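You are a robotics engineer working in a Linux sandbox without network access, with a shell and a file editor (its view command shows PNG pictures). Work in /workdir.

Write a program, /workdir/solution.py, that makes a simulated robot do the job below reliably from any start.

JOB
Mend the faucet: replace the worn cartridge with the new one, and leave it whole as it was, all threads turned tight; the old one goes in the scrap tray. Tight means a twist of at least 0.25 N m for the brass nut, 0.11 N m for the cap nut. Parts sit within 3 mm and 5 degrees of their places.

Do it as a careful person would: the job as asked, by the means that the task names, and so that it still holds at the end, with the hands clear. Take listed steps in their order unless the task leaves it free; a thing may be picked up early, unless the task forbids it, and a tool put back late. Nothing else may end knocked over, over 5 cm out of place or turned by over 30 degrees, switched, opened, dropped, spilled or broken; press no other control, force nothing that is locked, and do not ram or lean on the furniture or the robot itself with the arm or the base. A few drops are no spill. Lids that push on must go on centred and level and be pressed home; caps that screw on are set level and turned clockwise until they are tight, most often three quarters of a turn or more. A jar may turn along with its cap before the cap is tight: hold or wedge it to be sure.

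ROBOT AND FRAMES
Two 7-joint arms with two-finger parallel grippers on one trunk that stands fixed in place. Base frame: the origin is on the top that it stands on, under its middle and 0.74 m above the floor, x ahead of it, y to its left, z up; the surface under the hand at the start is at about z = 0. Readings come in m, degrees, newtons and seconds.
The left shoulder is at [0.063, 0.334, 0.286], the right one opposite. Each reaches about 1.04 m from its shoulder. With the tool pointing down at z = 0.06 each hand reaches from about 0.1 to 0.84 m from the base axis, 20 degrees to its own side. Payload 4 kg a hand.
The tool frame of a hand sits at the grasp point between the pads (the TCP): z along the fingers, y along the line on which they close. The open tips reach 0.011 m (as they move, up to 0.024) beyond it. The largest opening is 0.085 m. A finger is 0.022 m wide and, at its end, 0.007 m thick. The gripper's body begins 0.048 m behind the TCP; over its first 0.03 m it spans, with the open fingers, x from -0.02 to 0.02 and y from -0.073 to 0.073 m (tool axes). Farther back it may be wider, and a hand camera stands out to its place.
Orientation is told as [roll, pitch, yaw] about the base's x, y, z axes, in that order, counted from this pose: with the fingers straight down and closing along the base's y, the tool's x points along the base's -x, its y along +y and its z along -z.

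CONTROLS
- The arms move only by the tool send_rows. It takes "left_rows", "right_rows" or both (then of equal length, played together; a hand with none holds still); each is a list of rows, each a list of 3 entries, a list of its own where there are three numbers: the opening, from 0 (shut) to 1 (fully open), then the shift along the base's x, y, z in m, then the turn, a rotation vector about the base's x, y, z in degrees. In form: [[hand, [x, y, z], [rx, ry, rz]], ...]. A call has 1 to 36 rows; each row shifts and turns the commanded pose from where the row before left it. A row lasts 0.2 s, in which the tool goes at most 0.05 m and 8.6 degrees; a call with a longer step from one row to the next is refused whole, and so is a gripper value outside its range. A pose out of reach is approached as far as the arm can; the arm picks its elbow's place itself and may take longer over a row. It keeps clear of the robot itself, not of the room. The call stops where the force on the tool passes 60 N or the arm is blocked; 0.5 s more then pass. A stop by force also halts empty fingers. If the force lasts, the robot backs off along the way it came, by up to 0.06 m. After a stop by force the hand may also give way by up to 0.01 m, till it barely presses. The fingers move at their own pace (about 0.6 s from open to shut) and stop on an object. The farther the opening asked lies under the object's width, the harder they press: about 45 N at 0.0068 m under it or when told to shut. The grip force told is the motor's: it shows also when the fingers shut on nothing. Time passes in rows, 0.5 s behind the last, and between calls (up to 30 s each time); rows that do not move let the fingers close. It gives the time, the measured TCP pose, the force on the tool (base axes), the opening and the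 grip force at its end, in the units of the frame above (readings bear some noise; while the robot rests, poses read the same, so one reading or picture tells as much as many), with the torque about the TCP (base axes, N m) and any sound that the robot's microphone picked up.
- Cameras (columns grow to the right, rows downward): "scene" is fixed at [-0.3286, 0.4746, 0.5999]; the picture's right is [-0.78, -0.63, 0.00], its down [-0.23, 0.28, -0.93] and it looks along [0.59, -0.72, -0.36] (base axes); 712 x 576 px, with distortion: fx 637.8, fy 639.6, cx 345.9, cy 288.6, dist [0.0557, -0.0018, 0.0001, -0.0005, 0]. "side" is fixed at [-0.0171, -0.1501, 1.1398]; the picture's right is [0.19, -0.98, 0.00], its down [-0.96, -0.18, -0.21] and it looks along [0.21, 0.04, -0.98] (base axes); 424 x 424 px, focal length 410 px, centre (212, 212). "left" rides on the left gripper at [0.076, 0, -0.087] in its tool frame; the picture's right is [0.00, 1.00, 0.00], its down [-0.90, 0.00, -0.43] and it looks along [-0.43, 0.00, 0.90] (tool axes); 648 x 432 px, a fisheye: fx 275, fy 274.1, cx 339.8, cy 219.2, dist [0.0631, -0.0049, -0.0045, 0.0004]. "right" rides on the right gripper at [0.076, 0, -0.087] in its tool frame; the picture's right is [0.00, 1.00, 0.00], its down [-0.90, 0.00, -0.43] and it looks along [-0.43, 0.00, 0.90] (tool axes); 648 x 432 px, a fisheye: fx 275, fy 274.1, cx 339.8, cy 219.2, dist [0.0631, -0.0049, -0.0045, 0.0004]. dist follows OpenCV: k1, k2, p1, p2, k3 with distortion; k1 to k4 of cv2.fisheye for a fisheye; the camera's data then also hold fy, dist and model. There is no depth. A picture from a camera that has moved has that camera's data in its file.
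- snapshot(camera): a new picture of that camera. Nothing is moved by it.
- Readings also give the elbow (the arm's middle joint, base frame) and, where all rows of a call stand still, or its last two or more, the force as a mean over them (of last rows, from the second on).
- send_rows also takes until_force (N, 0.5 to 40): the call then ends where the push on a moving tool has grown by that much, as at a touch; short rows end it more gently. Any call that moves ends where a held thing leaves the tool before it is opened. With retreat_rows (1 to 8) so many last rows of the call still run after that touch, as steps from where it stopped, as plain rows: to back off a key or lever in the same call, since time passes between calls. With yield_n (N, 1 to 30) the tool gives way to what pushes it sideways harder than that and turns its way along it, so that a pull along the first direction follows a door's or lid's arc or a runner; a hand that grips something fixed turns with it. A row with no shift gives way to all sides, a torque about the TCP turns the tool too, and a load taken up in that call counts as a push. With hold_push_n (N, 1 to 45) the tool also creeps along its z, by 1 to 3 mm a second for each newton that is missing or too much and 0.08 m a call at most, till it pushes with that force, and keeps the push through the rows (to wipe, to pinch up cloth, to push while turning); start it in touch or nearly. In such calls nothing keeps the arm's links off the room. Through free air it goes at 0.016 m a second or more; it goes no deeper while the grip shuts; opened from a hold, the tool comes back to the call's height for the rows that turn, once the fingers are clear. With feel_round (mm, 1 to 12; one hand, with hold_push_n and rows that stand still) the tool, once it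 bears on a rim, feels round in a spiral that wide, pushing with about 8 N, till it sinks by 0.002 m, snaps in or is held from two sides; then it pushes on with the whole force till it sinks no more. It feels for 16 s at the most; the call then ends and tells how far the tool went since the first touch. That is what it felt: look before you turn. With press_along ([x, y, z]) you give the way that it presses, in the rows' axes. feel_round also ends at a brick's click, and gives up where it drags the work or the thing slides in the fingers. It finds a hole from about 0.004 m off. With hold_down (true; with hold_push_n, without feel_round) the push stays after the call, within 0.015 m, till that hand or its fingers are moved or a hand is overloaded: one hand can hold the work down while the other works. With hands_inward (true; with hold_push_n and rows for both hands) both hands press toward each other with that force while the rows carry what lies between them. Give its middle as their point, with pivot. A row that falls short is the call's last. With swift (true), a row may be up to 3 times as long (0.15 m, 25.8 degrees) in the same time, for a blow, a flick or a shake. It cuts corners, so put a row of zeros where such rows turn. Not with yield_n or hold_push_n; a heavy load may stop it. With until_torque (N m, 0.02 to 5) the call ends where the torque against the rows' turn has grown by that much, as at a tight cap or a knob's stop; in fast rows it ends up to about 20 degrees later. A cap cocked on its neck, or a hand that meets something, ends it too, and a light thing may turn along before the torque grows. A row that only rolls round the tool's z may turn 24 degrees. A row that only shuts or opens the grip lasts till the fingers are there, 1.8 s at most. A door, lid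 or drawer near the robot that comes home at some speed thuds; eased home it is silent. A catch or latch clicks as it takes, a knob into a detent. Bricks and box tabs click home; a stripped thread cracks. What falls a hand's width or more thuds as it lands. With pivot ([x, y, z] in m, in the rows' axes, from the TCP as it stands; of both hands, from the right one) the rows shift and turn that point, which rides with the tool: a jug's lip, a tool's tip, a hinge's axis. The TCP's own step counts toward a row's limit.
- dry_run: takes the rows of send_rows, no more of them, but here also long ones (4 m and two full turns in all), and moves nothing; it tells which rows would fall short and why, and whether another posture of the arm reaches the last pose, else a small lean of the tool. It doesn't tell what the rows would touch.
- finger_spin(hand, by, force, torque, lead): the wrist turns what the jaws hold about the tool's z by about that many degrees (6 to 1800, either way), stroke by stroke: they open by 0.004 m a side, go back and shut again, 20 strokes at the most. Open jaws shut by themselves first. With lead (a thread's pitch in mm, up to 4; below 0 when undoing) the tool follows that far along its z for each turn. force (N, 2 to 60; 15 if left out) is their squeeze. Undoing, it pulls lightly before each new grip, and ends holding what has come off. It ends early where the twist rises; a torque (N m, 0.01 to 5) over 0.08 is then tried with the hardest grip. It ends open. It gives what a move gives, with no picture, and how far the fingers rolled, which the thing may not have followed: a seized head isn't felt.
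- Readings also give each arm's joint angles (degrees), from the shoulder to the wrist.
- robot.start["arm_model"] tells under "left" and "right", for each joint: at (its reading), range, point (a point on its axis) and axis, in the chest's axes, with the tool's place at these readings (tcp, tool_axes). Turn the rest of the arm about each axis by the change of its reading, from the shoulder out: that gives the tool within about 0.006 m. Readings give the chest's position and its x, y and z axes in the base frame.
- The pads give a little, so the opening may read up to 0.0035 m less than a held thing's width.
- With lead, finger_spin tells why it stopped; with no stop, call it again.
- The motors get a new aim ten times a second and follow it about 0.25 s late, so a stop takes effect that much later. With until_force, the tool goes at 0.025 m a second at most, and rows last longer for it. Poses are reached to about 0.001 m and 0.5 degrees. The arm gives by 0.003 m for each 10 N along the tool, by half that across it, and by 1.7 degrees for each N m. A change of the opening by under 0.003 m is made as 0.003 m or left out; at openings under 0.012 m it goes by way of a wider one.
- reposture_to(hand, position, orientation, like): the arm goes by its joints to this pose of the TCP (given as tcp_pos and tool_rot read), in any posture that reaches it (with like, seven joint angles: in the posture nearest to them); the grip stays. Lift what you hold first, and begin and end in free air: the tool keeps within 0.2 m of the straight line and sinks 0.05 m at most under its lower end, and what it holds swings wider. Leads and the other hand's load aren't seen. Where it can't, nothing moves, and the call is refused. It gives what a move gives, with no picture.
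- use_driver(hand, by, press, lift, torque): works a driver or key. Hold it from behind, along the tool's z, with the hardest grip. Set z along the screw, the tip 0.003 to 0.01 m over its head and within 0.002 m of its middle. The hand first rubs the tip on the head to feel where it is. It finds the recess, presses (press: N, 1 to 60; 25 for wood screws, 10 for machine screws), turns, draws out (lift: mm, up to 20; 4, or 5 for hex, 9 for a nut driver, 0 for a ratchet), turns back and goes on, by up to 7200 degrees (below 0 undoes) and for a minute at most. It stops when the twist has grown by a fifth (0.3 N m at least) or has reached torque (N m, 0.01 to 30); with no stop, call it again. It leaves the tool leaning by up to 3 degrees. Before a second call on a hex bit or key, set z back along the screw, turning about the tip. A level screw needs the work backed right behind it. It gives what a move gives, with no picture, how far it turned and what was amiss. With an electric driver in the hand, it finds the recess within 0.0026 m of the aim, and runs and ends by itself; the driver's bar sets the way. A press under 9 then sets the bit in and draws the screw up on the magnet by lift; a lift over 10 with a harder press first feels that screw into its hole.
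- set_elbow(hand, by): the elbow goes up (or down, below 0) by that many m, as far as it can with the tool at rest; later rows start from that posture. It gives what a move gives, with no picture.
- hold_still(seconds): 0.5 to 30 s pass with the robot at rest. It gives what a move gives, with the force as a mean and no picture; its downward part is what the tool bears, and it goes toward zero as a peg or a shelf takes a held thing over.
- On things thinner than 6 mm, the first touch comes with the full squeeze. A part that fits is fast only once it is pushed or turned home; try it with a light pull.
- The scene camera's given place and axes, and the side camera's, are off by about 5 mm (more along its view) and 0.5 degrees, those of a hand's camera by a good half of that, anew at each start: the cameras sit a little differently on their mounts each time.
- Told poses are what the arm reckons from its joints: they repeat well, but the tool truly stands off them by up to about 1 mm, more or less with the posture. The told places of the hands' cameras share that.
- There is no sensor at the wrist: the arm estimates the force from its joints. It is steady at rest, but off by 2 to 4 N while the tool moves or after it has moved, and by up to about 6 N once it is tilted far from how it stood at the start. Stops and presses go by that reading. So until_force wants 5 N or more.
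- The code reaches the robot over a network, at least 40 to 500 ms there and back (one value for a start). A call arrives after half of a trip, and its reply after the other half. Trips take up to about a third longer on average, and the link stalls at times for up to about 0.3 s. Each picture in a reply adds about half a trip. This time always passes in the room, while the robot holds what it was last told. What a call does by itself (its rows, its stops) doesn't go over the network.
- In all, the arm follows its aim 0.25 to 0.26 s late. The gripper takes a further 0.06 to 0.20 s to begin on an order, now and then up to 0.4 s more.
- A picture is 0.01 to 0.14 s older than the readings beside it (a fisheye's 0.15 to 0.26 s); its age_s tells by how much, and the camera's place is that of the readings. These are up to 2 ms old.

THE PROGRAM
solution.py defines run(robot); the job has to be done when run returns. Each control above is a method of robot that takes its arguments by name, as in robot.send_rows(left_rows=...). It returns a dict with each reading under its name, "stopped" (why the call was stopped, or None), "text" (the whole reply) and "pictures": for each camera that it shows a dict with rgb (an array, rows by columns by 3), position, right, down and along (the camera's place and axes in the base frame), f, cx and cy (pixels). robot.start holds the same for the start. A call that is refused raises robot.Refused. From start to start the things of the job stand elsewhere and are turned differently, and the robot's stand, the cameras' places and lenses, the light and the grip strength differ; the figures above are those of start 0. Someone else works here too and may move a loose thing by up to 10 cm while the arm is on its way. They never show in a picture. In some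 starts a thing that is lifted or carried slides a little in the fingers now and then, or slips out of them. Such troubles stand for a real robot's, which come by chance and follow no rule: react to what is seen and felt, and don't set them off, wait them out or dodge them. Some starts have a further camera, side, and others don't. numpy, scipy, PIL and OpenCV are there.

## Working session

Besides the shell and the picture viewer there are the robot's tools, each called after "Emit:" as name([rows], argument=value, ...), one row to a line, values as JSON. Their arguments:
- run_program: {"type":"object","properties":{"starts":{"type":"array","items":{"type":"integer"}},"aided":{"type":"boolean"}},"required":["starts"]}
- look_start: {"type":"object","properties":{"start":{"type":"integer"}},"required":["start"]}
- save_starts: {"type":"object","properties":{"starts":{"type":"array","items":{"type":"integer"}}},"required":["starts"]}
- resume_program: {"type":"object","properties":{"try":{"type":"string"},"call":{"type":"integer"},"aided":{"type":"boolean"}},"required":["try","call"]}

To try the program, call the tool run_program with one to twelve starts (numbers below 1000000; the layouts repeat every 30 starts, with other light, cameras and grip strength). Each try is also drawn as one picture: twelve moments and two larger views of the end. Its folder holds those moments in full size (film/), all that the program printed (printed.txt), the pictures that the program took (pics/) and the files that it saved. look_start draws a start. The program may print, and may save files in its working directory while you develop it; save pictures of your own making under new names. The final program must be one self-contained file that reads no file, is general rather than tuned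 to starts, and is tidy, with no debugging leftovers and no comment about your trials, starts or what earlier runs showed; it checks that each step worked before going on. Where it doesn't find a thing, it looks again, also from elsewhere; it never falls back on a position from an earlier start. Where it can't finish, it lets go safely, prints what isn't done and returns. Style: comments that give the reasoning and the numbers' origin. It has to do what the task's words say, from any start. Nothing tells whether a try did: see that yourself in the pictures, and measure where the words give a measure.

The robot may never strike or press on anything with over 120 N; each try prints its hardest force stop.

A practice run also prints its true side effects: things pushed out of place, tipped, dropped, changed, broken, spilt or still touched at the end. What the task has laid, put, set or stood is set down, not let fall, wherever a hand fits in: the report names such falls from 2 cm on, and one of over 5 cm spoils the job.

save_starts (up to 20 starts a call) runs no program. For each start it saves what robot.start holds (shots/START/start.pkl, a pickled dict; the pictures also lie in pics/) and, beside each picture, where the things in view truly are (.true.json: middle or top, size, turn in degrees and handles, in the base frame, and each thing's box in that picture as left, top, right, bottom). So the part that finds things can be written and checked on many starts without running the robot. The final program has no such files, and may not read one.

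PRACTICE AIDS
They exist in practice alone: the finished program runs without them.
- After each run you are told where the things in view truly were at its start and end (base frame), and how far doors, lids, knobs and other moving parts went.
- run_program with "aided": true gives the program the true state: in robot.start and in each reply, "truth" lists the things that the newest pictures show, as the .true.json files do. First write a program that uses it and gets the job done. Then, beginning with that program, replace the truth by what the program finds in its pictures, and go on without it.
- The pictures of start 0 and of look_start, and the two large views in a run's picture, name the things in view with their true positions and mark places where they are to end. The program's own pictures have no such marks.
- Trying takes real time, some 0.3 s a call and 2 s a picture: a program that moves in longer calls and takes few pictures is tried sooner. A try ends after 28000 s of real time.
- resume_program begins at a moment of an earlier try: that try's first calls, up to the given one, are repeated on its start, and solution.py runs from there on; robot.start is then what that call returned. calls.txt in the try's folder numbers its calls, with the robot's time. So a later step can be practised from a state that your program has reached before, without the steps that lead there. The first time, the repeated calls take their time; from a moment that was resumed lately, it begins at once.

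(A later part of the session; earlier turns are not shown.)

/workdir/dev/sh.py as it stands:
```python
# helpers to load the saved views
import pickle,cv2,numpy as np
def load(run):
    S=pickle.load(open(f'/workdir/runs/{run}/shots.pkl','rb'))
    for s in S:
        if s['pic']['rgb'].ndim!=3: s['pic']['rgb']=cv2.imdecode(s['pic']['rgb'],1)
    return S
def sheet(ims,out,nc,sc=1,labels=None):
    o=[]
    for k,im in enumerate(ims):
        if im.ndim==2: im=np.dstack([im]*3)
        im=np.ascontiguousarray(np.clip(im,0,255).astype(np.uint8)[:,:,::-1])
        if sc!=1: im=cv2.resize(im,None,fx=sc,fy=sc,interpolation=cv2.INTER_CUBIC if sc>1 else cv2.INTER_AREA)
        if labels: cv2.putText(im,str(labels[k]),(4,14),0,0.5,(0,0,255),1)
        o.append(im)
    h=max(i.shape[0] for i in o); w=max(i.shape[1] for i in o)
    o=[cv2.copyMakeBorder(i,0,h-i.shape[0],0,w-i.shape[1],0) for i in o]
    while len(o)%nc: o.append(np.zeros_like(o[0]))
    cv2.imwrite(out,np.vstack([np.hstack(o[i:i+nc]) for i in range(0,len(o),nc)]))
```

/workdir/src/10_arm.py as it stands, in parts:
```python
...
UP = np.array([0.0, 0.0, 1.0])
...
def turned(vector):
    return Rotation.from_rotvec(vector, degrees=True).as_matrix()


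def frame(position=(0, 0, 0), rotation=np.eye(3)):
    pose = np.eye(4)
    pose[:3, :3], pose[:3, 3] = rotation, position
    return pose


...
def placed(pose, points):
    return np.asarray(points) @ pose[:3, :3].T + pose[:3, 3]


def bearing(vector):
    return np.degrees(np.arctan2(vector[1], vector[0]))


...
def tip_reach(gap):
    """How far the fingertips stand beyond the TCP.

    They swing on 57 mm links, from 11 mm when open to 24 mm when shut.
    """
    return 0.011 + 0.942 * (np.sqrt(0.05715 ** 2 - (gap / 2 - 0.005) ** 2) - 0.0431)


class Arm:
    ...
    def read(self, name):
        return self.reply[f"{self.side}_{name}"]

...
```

View /workdir/tmp/a.png

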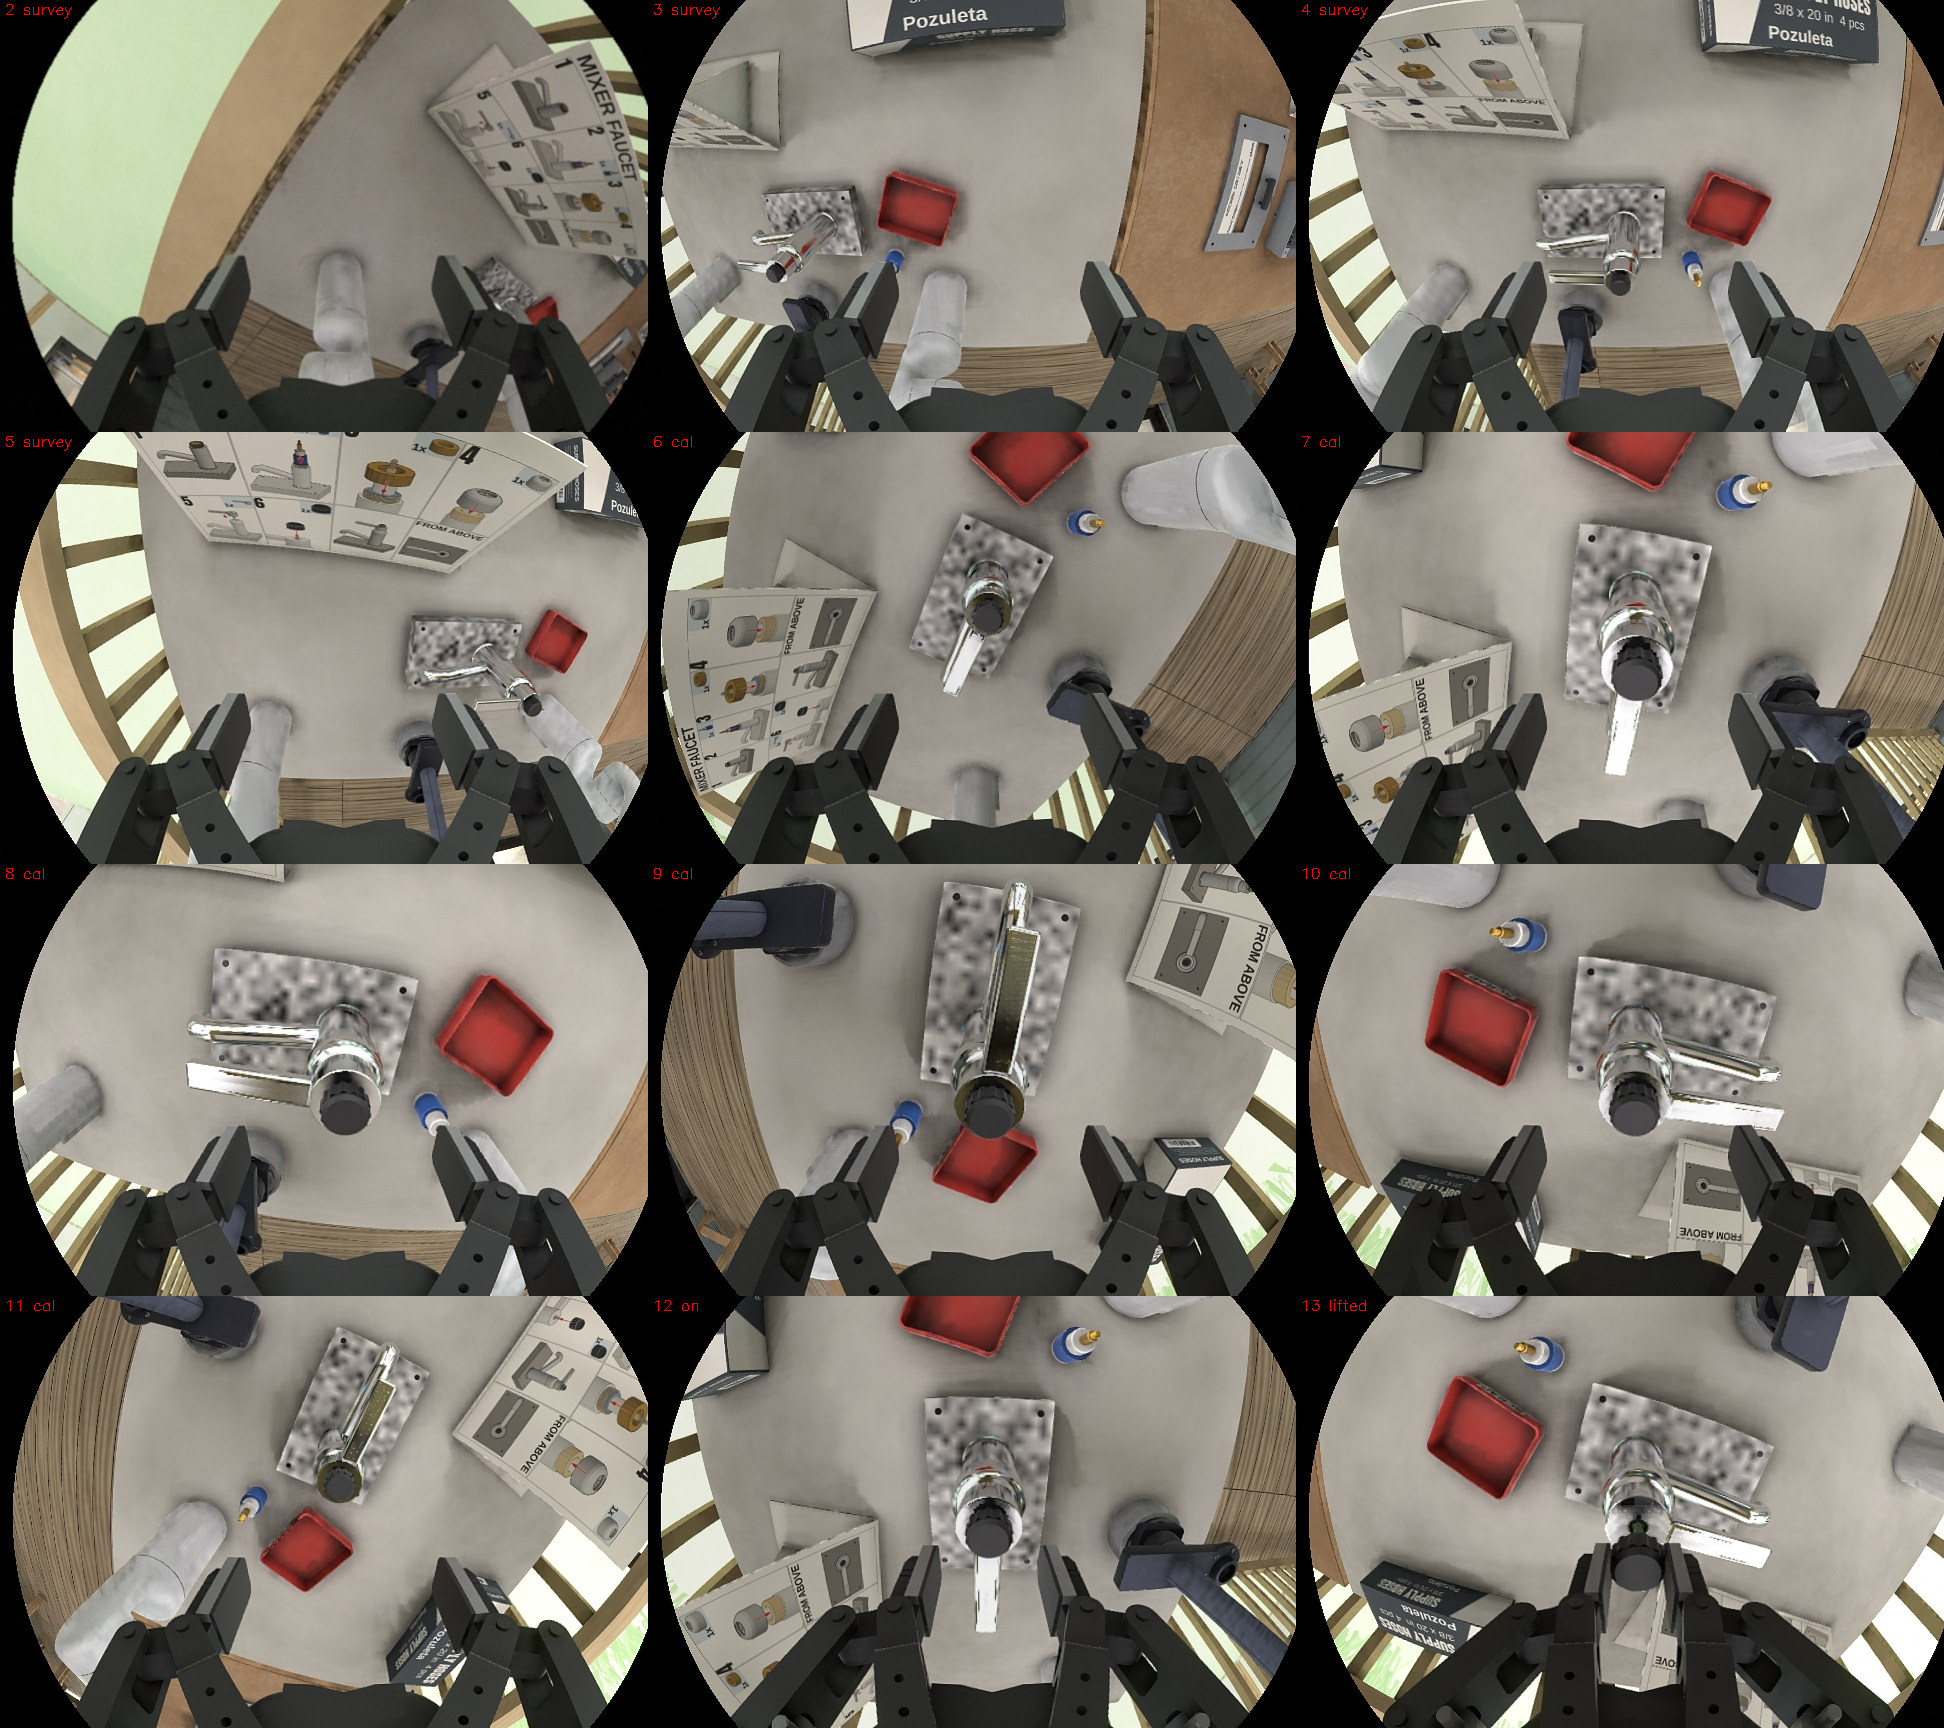

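```bash
cd /workdir; python - <<'E'
import sys; sys.path.insert(0,'dev')
from sh import *
S=load('010_start6')
idx=range(14,59)
sheet([S[i]['pic']['rgb'][120:360,220:460] for i in idx],'tmp/a.png',8,1,[f"{i} {S[i]['tag']} {S[i]['part'].split()[0]}" for i in idx])
E
```

```text
(no output)
```

View /workdir/tmp/a.png

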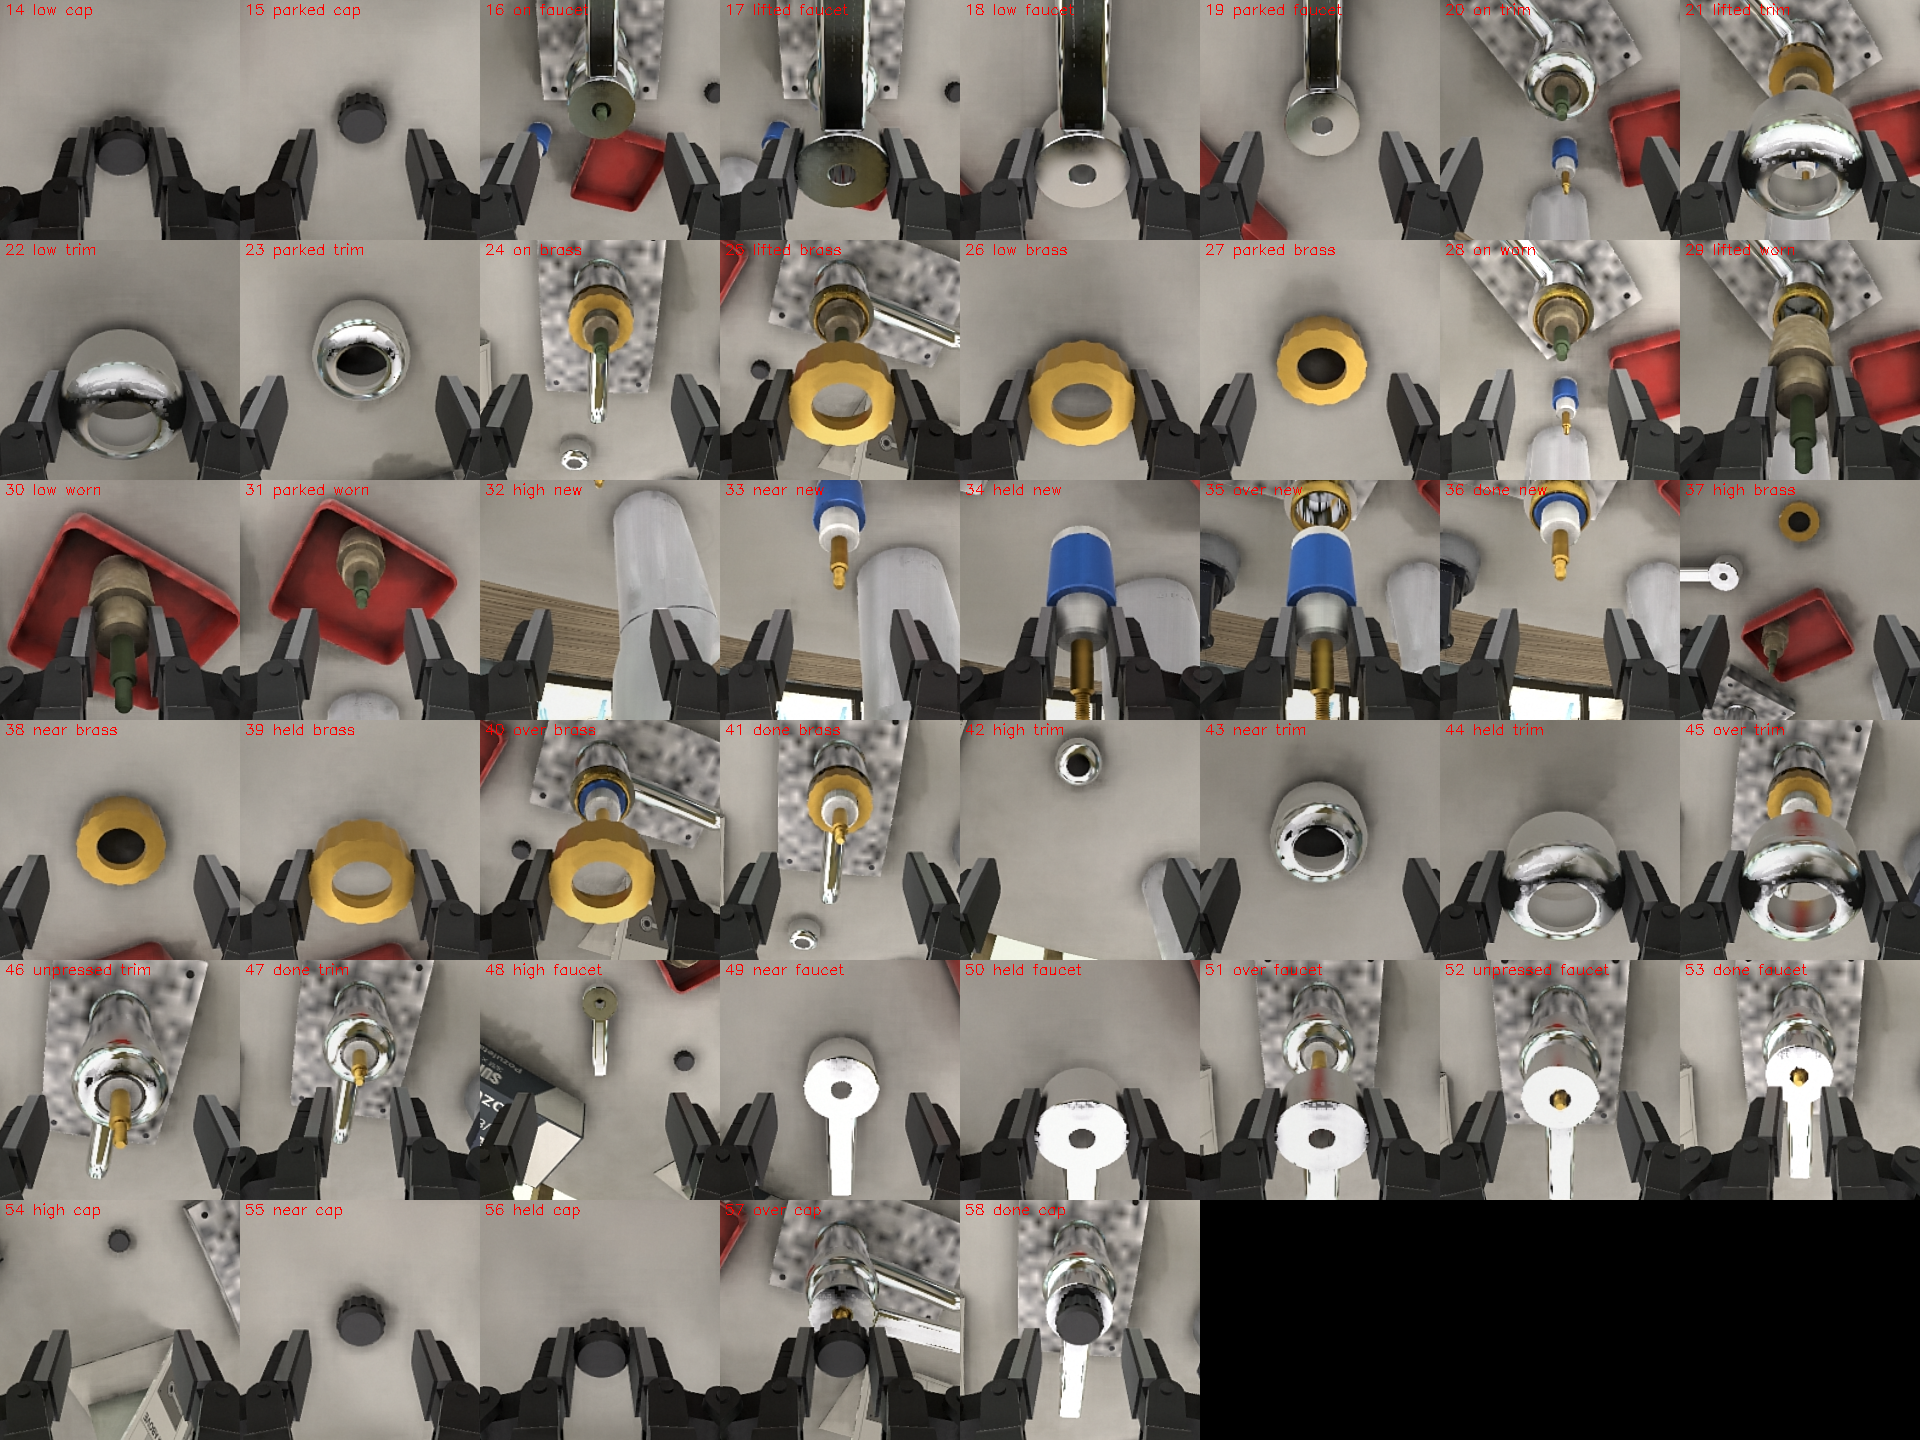

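```bash
cd /workdir; cat > dev/v0.py <<'E'
import sys; sys.path.insert(0,'/workdir/dev')
from sh import *
exec(open('/workdir/src/10_arm.py').read())
RUNS=[f'010_start{n}' for n in (0,3,4,6,8,10,14,18,22,26)]
class V:
    def __init__(s,pic,mount=np.zeros(6)):
        s.pic=pic; s.rgb=pic['rgb'].astype(np.float32)
        R=np.c_[pic['right'],pic['down'],pic['along']]; u,_,vt=np.linalg.svd(R)
        s.told=frame(pic['position'],u@vt); s.mount=mount
    def project(s,P,mount=None):
        m=s.mount if mount is None else mount
        C=s.told@frame(m[:3],turned(m[3:])); p=(P-C[:3,3])@C[:3,:3]
        r=np.hypot(p[...,0],p[...,1])+1e-12; t=np.arctan2(r,p[...,2]); k=s.pic['dist']; t2=t*t
        d=t*(1+t2*(k[0]+t2*(k[1]+t2*(k[2]+t2*k[3]))))/r
        return np.stack([s.pic['cx']+s.pic['f']*d*p[...,0],s.pic['cy']+s.pic['fy']*d*p[...,1]],-1)
    def ortho(s,pose,half,cell,img=None):
        x=np.arange(-half[0],half[0]+cell/2,cell); y=np.arange(-half[1],half[1]+cell/2,cell)
        X,Y=np.meshgrid(x,y); uv=s.project(placed(pose,np.stack([X,Y,0*X],-1))).astype(np.float32)
        return cv2.remap(s.rgb if img is None else img,uv[...,0],uv[...,1],cv2.INTER_CUBIC)
def truth(s,name):
    for t in s['truth'] or []:
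        if t['name']==name: return t
E
python - <<'E'
exec(open('dev/v0.py').read())
ims=[]
for run in RUNS[:4]:
    S=load(run)
    t=truth(S[7],'cap nut'); P=frame([*t['centre'][:2],0.03],turned((t['yaw']+180)*UP))@frame([0.04,0,0])
    for i in (4,7,8,9,10):
        ims.append(V(S[i]['pic']).ortho(P,(0.13,0.09),0.0007))
sheet(ims,'tmp/a.png',5)
import glob,json
print(S[2]['pic']['f'],S[3]['pic']['f'])
for run in RUNS: p=load(run)[3]['pic']; print(p['f'],p['fy'],p['cx'],p['cy'],p['dist'],p['rgb'].shape)
E
```

```text
275.0 275.0
275.0 274.1 339.8 219.2 [ 0.0631 -0.0049 -0.0045  0.0004] (432, 648, 3)
275.0 274.1 339.8 219.2 [ 0.0631 -0.0049 -0.0045  0.0004] (432, 648, 3)
275.0 274.1 339.8 219.2 [ 0.0631 -0.0049 -0.0045  0.0004] (432, 648, 3)
275.0 274.1 339.8 219.2 [ 0.0631 -0.0049 -0.0045  0.0004] (432, 648, 3)
275.0 274.1 339.8 219.2 [ 0.0631 -0.0049 -0.0045  0.0004] (432, 648, 3)
275.0 274.1 339.8 219.2 [ 0.0631 -0.0049 -0.0045  0.0004] (432, 648, 3)
275.0 274.1 339.8 219.2 [ 0.0631 -0.0049 -0.0045  0.0004] (432, 648, 3)
275.0 274.1 339.8 219.2 [ 0.0631 -0.0049 -0.0045  0.0004] (432, 648, 3)
275.0 274.1 339.8 219.2 [ 0.0631 -0.0049 -0.0045  0.0004] (432, 648, 3)
275.0 274.1 339.8 219.2 [ 0.0631 -0.0049 -0.0045  0.0004] (432, 648, 3)
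```

View /workdir/tmp/a.png

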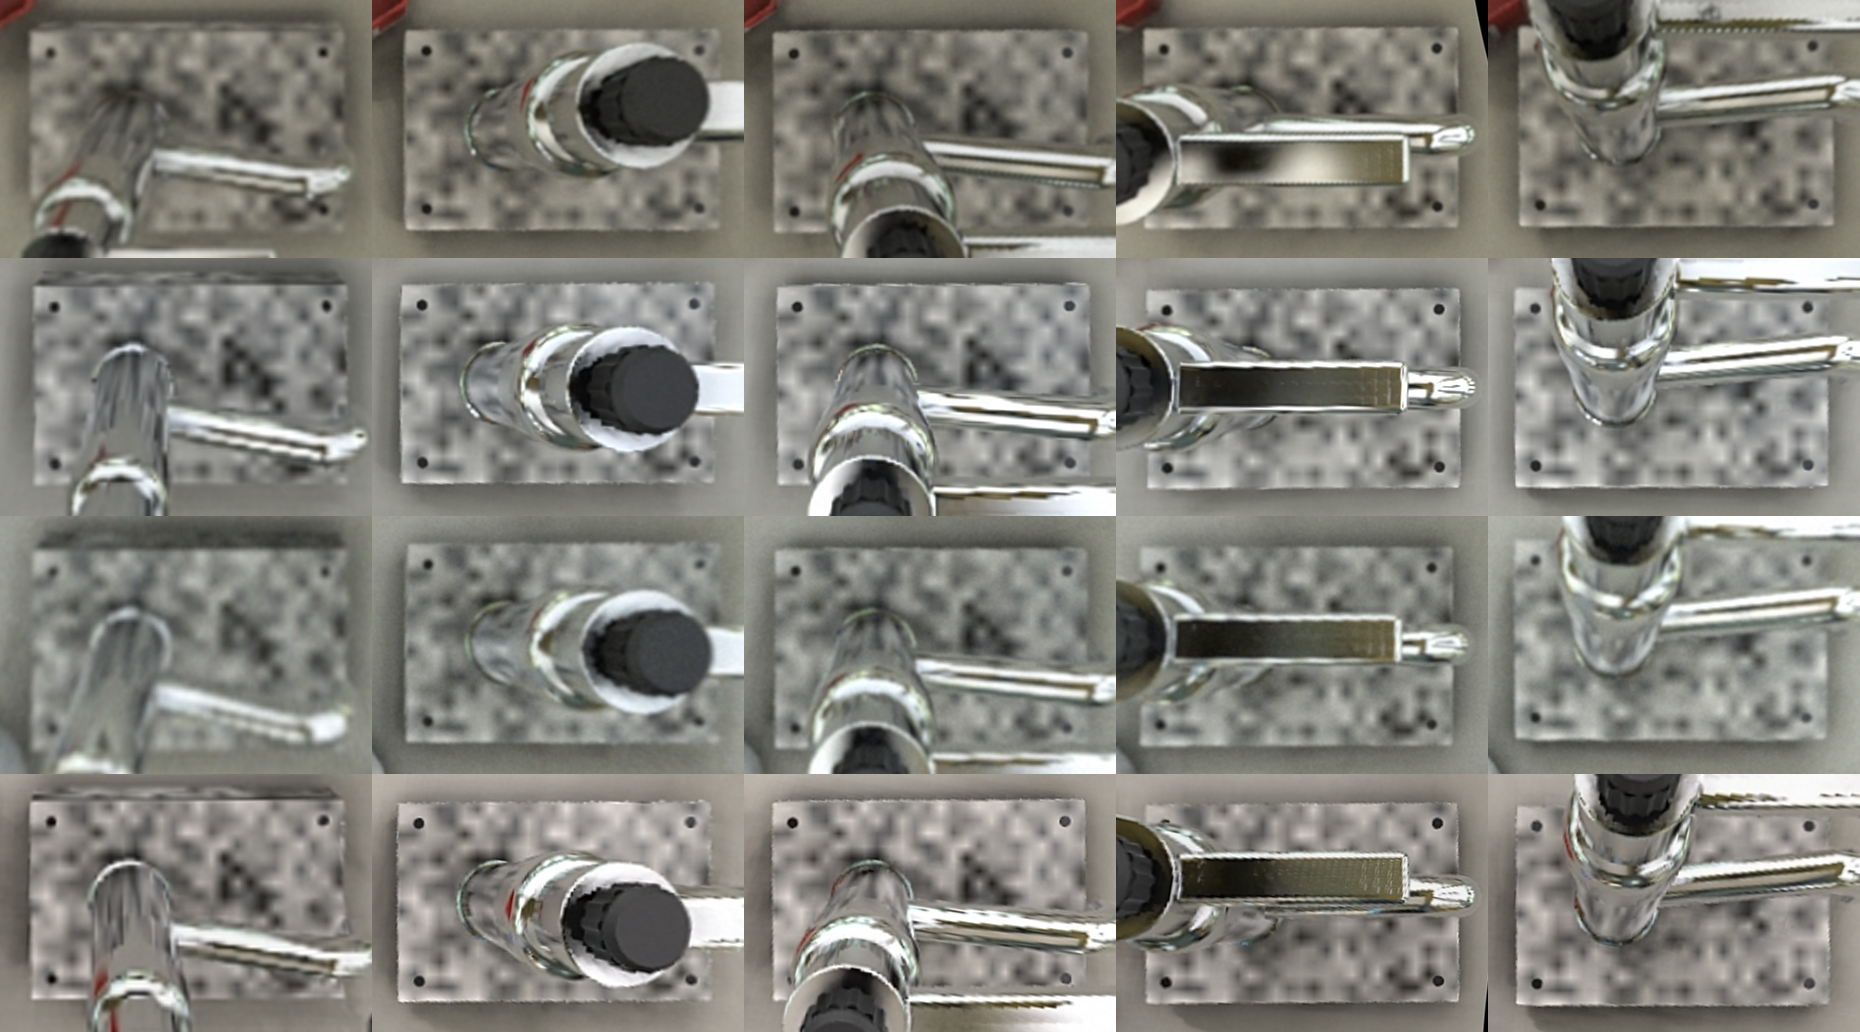

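```bash
cd /workdir; cat > src/20_sight.py <<'E'


# ---------------------------------------------------------------------------
# Pictures from a hand's camera
# ---------------------------------------------------------------------------

def grid(half, cell):
    """Points on a level rectangle round the origin, rows along y."""
    x, y = np.meshgrid(*[np.arange(-round(h / cell), round(h / cell) + 1) * cell for h in half])
    return np.stack([x, y, np.zeros_like(x)], -1)


def moved(pose, change):
    """The pose shifted along and turned about its own axes."""
    return pose @ frame(change[:3], turned(change[3:]))


def sampled(image, pixels):
    """The image between its pixels; 0 outside."""
    return ndimage.map_coordinates(image, [pixels[..., 1], pixels[..., 0]], order=1)


class View:
    """One picture, with where it was taken from and how the fingers stood."""

    def __init__(self, picture, tool, gap, mount):
        self.lens, self.tool, self.gap = picture, tool, gap
        self.mount = mount  # how the camera sits off its told place; shared by all its views
        axes = Rotation.from_matrix(np.c_[picture["right"], picture["down"], picture["along"]])
        self.told = frame(picture["position"], axes.as_matrix())
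        self.rgb = picture["rgb"].astype(np.float32)
        # On a root scale an edge between two blacks counts as much as one between two greys.
        self.tones = np.sqrt(cv2.GaussianBlur(self.rgb, (0, 0), 0.6) + 8)

    @property
    def camera(self):
        return moved(self.told, self.mount)

    def remounted(self, change):
        view = copy.copy(self)
        view.mount = self.mount + change
        return view

    def project(self, points):
        camera, lens = self.camera, self.lens
        x, y, z = np.moveaxis((points - camera[:3, 3]) @ camera[:3, :3], -1, 0)
        out = np.hypot(x, y) + 1e-12
        angle = np.minimum(np.arctan2(out, z), 1.5)
        scale = angle * np.polyval([*lens["dist"][::-1], 1], angle ** 2) / out
        return np.stack([lens["cx"] + lens["f"] * scale * x, lens["cy"] + lens["fy"] * scale * y], -1)

    def colours(self, pixels, image=None):
        image = self.rgb if image is None else image
        return np.stack([sampled(image[..., k], pixels) for k in range(3)], -1)

    def edge_offsets(self, pixels, normals, reach):
        """For each pixel: how far along its normal the likeliest edge lies, and how clear it is (0 to 1)."""
        steps = np.arange(-reach - 1, reach + 1.01, 0.5)
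        across = pixels[:, None] + steps[:, None] * normals[:, None]
        along = normals[:, None, ::-1] * [1, -1]
        profile = np.mean([self.colours(across + k * along, self.tones) for k in (-1, 0, 1)], 0)
        slope = np.linalg.norm(profile[:, 2:] - profile[:, :-2], axis=-1)
        before, here, after, steps = slope[:, :-2], slope[:, 1:-1], slope[:, 2:], steps[2:-2]
        clear = here ** 2 / (here ** 2 + 0.3 ** 2) * ((here >= before) & (here > after))  # grain stays under 0.2
        best = np.argmax(clear * here ** 0.3 * np.exp(-(steps / reach) ** 2), 1)
        before, here, after, clear = (a[np.arange(len(best)), best] for a in (before, here, after, clear))
        return steps[best] + 0.25 * (after - before) / np.maximum(2 * here - before - after, 1e-6), clear


class Shape:
    """The edges that a thing shows, in its own frame.

    drums: (radius, bottom, top) of the upright cylinders that it is made of,
    rings: (radius, height) of the circles that show on it, or (radius, height, x, y),
    lines: (one end, the other end) of its straight edges.
    """

    def __init__(self, drums=(), rings=(), lines=(), flanks=False):
        self.drums, self.rings, self.lines, self.flanks = drums, rings, lines, flanks

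    def edges(self, view, pose):
        """Points on the edges that the view shows, and the edges' directions there."""
        eye = placed(np.linalg.inv(pose), view.camera[:3, 3])
        points, ways, lines = [], [], list(self.lines)
        for radius, z, x, y in ((*ring, 0, 0)[:4] for ring in self.rings):
            angle = np.linspace(0, 2 * np.pi, int(16 + 2500 * radius), endpoint=False)
            points.append(np.c_[x + radius * np.cos(angle), y + radius * np.sin(angle), z + 0 * angle])
            ways.append(np.c_[-np.sin(angle), np.cos(angle), 0 * angle])
        for radius, bottom, top in self.drums if self.flanks else ():
            graze = np.degrees(np.arccos(min(radius / np.hypot(*eye[:2]), 1)))
            for side in (-1, 1):
                foot = turned((bearing(eye) + side * graze) * UP)[:, 0] * radius
                lines.append((foot + bottom * UP, foot + top * UP))
        for start, end in np.array(lines, float):
            length = np.linalg.norm(end - start)
            points.append(np.linspace(start, end, int(3 + 400 * length))[1:-1])
            ways.append(np.tile((end - start) / length, (len(points[-1]), 1)))
        points, ways = np.vstack(points), np.vstack(ways)
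        rays = points[:, None] + np.linspace(0.01, 0.8, 80)[:, None] * (eye - points)[:, None]
        shown = np.ones(len(points), bool)
        for radius, bottom, top in self.drums:
            shown &= ~((np.hypot(rays[..., 0], rays[..., 1]) < radius - 0.0001)
                       & (rays[..., 2] > bottom) & (rays[..., 2] < top)).any(1)
        shown &= view.shows(placed(pose, points))
        return points[shown], ways[shown]


def align(scene, spread, reaches):
    """Fits numbers so that the edges of known shapes lie on those in the pictures.

    scene(numbers) lists (view, shape, pose); the numbers are expected within
    spread of 0. Edges are sought within each of the reaches (pixels) in turn.
    Returns the numbers and, for each entry of the scene, the share of its edges that was found.
    """
    spread = np.array(spread, float)
    scaled = np.zeros(len(spread))
    for reach in reaches:
        entries = scene(scaled * spread)
        edges = [shape.edges(view, pose) for view, shape, pose in entries]

        def pixels(numbers, slide=0.0):
            return np.vstack([view.project(placed(pose, points + slide * ways))
                              for (view, _, pose), (points, ways) in zip(scene(numbers * spread), edges)])

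        here = pixels(scaled)
        normals = (pixels(scaled, 1e-4) - here)[:, ::-1] * [1, -1]
        normals /= np.linalg.norm(normals, axis=1, keepdims=True)
        cuts = np.cumsum([len(points) for points, _ in edges])[:-1]
        offsets, clear = np.hstack([view.edge_offsets(p, n, reach) for (view, _, _), p, n
                                    in zip(entries, np.split(here, cuts), np.split(normals, cuts))])
        slopes = np.stack([((pixels(scaled + 1e-3 * unit) - here) * normals).sum(1) / 1e-3
                           for unit in np.eye(len(spread))], 1)
        step = np.zeros(len(spread))
        for leeway in reach * np.array([1, 0.6, 0.4, 0.3, 0.25, 0.25]):
            weights = clear / (1 + ((offsets - slopes @ step) / leeway) ** 2) ** 2
            weighed = slopes.T * weights
            step = np.linalg.solve(weighed @ slopes + np.eye(len(spread)), weighed @ offsets - scaled)
        scaled = scaled + step
    found = clear * (np.abs(offsets - slopes @ step) < 0.8)
    return scaled * spread, [part.sum() / max(len(part), 10) for part in np.split(found, cuts)]
E
cat > dev/v0.py <<'E'
import sys,copy,time; sys.path.insert(0,'/workdir/dev')
from sh import *
from scipy import ndimage
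exec(open('/workdir/src/10_arm.py').read()); exec(open('/workdir/src/20_sight.py').read())
np.set_printoptions(precision=2,suppress=True,linewidth=170)
RUNS=[f'010_start{n}' for n in (0,3,4,6,8,10,14,18,22,26)]
def truth(s,name):
    for t in s['truth'] or []:
        if t['name']==name: return t
def mk(s,mount): return View(s['pic'],s['tool'],s['gap'],mount)
def crop(view,entries,size=70,sc=4,centre=None,gain=1):
    pts=[view.project(placed(pose,shape.edges(view,pose)[0])) for shape,pose in entries]
    c=np.round(np.vstack(pts).mean(0) if centre is None else centre).astype(int)
    M=np.array([[sc,0,(size-c[0])*sc],[0,sc,(size-c[1])*sc]],float)
    im=np.clip(cv2.warpAffine(view.rgb,M,(2*size*sc,2*size*sc),flags=cv2.INTER_CUBIC)*gain,0,255).astype(np.uint8)
    for P in pts:
        for p in P: cv2.circle(im,tuple(np.round((M@[*p,1])*8).astype(int)),6,(255,0,255),-1,cv2.LINE_AA,3)
    return im
E
python - <<'E'
exec(open('dev/v0.py').read())
S=load('010_start6')
ims=[]
for i in (15,19,12,13,17,21,25,29,34):
    s=S[i]; print(i,round(s['gap'],4),round(tip_reach(s['gap']),4))
ims=[S[i]['pic']['rgb'][215:432,130:550].astype(float)*1.8 for i in (7,15,14,23)]
sheet(ims,'tmp/a.png',2,2.2)
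E
```

```text
15 0.0431 0.0219
19 0.056 0.0197
12 0.0473 0.0213
13 0.0263 0.0237
17 0.04 0.0223
21 0.054 0.0201
25 0.0459 0.0215
29 0.0244 0.0238
34 0.0249 0.0238
```

View /workdir/tmp/a.png

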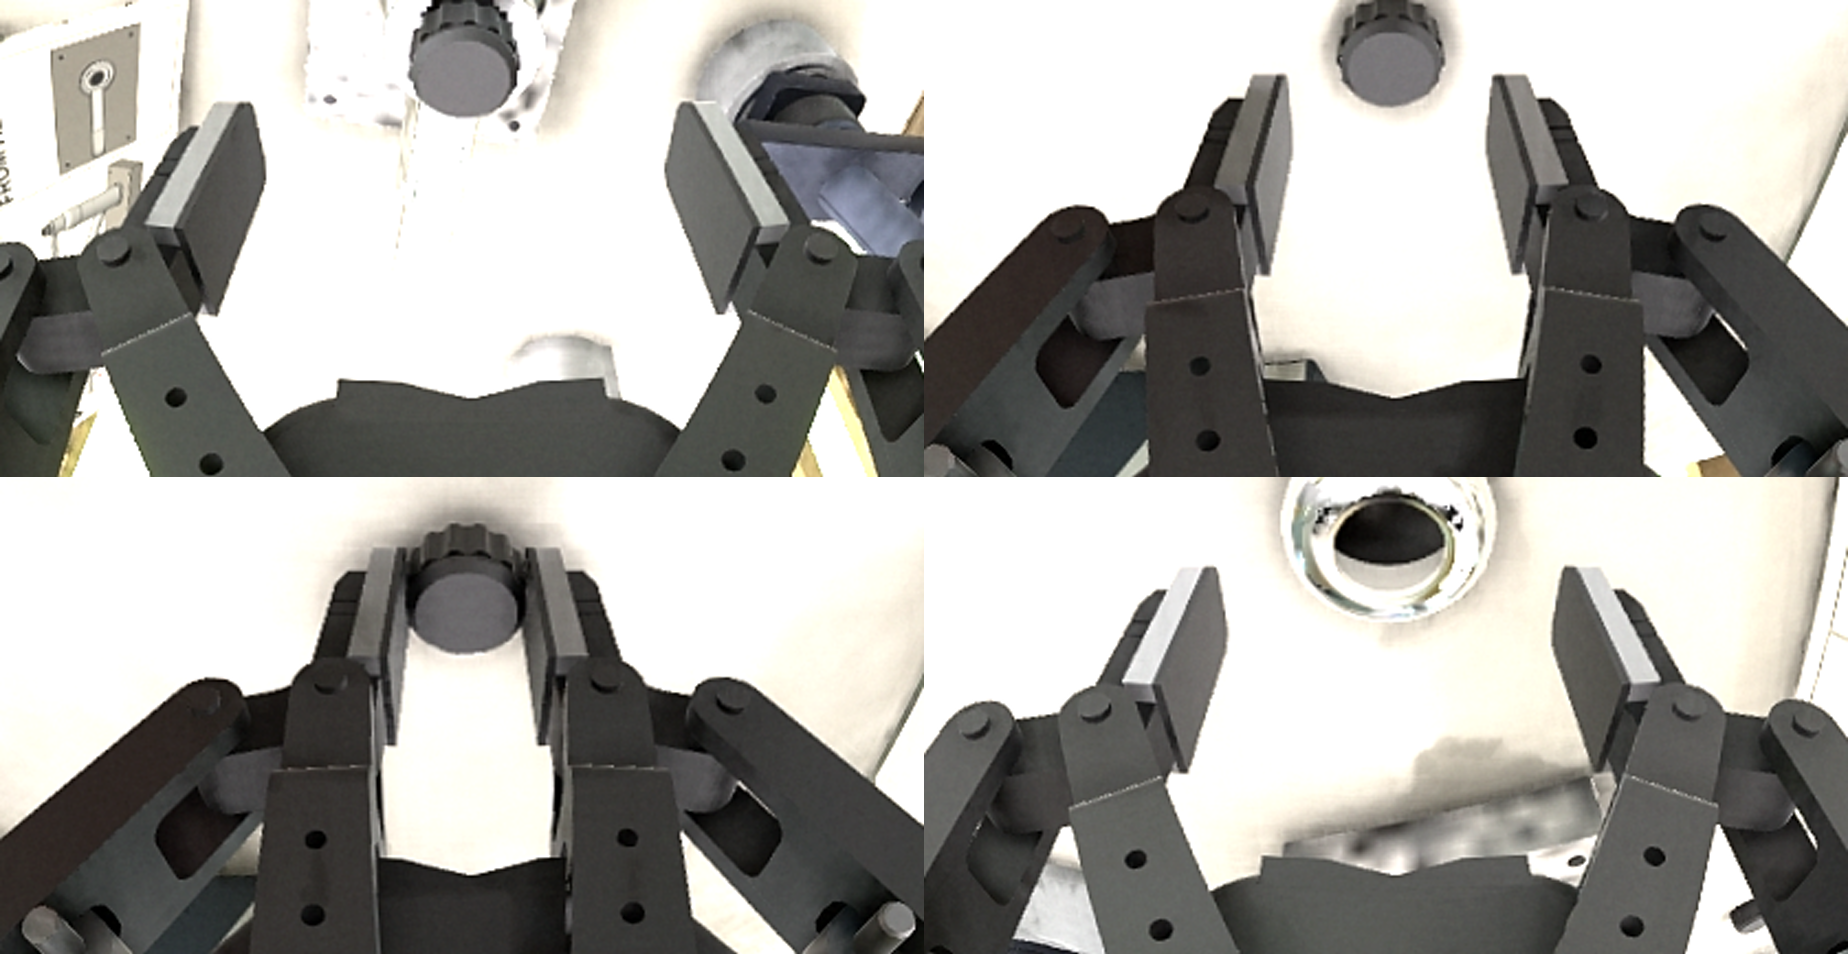

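```bash
cd /workdir; python - <<'E'
s=open('src/20_sight.py').read()
s=s.replace('''    def colours(self, pixels, image=None):''','''    def shows(self, points):
        """Whether points lie in the picture and aren't behind the gripper."""
        pixels = self.project(points)
        shown = ((pixels > 4) & (pixels < np.subtract(self.rgb.shape[1::-1], 5))).all(-1)
        shown &= np.hypot(pixels[..., 0] - self.lens["cx"], pixels[..., 1] - self.lens["cy"]) < 1.16 * self.lens["f"]
        to_tool = np.linalg.inv(self.tool)
        eye = placed(to_tool, self.camera[:3, 3])
        rays = placed(to_tool, points) - eye
        rays[..., 1] = np.abs(rays[..., 1]) + 1e-9  # the gripper's halves mirror each other
        eye[1] = 0.0
        pad, tip = self.gap / 2, tip_reach(self.gap)
        for box in (([-0.012, pad - 0.0005, -0.05], [0.012, pad + 0.017, tip + 0.001]),  # finger
                    ([-0.021, pad - 0.002, -0.09], [0.021, 0.09, tip - 0.038]),  # its links
                    ([-0.04, 0.0, -0.12], [0.035, 0.09, -0.062])):  # body
            low, high = ((np.array(corner) - eye) / rays for corner in box)
            shown &= np.minimum(low, high).max(-1) > np.minimum(np.maximum(low, high).min(-1), 1)
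        return shown

    def colours(self, pixels, image=None):''')
open('src/20_sight.py','w').write(s)
E
python - <<'E'
exec(open('dev/v0.py').read())
S=load('010_start6')
ims=[]
for i in (7,15,14,23):
    v=mk(S[i],np.zeros(6))
    # rays on a sphere
    a,b=np.meshgrid(np.linspace(-1.3,1.3,200),np.linspace(-1,1,150)); r=np.hypot(a,b)
    P=placed(v.camera,np.stack([np.sin(r)*a/r,np.sin(r)*b/r,np.cos(r)],-1)*0.5)
    uv=v.project(P)[~v.shows(P)]
    im=np.clip(v.rgb*1.4,0,255).astype(np.uint8)
    for p in uv: cv2.circle(im,tuple(np.round(p).astype(int)),0,(255,0,0),-1)
    ims.append(im)
sheet(ims,'tmp/a.png',2,1)
E
```

```text
(no output)
```

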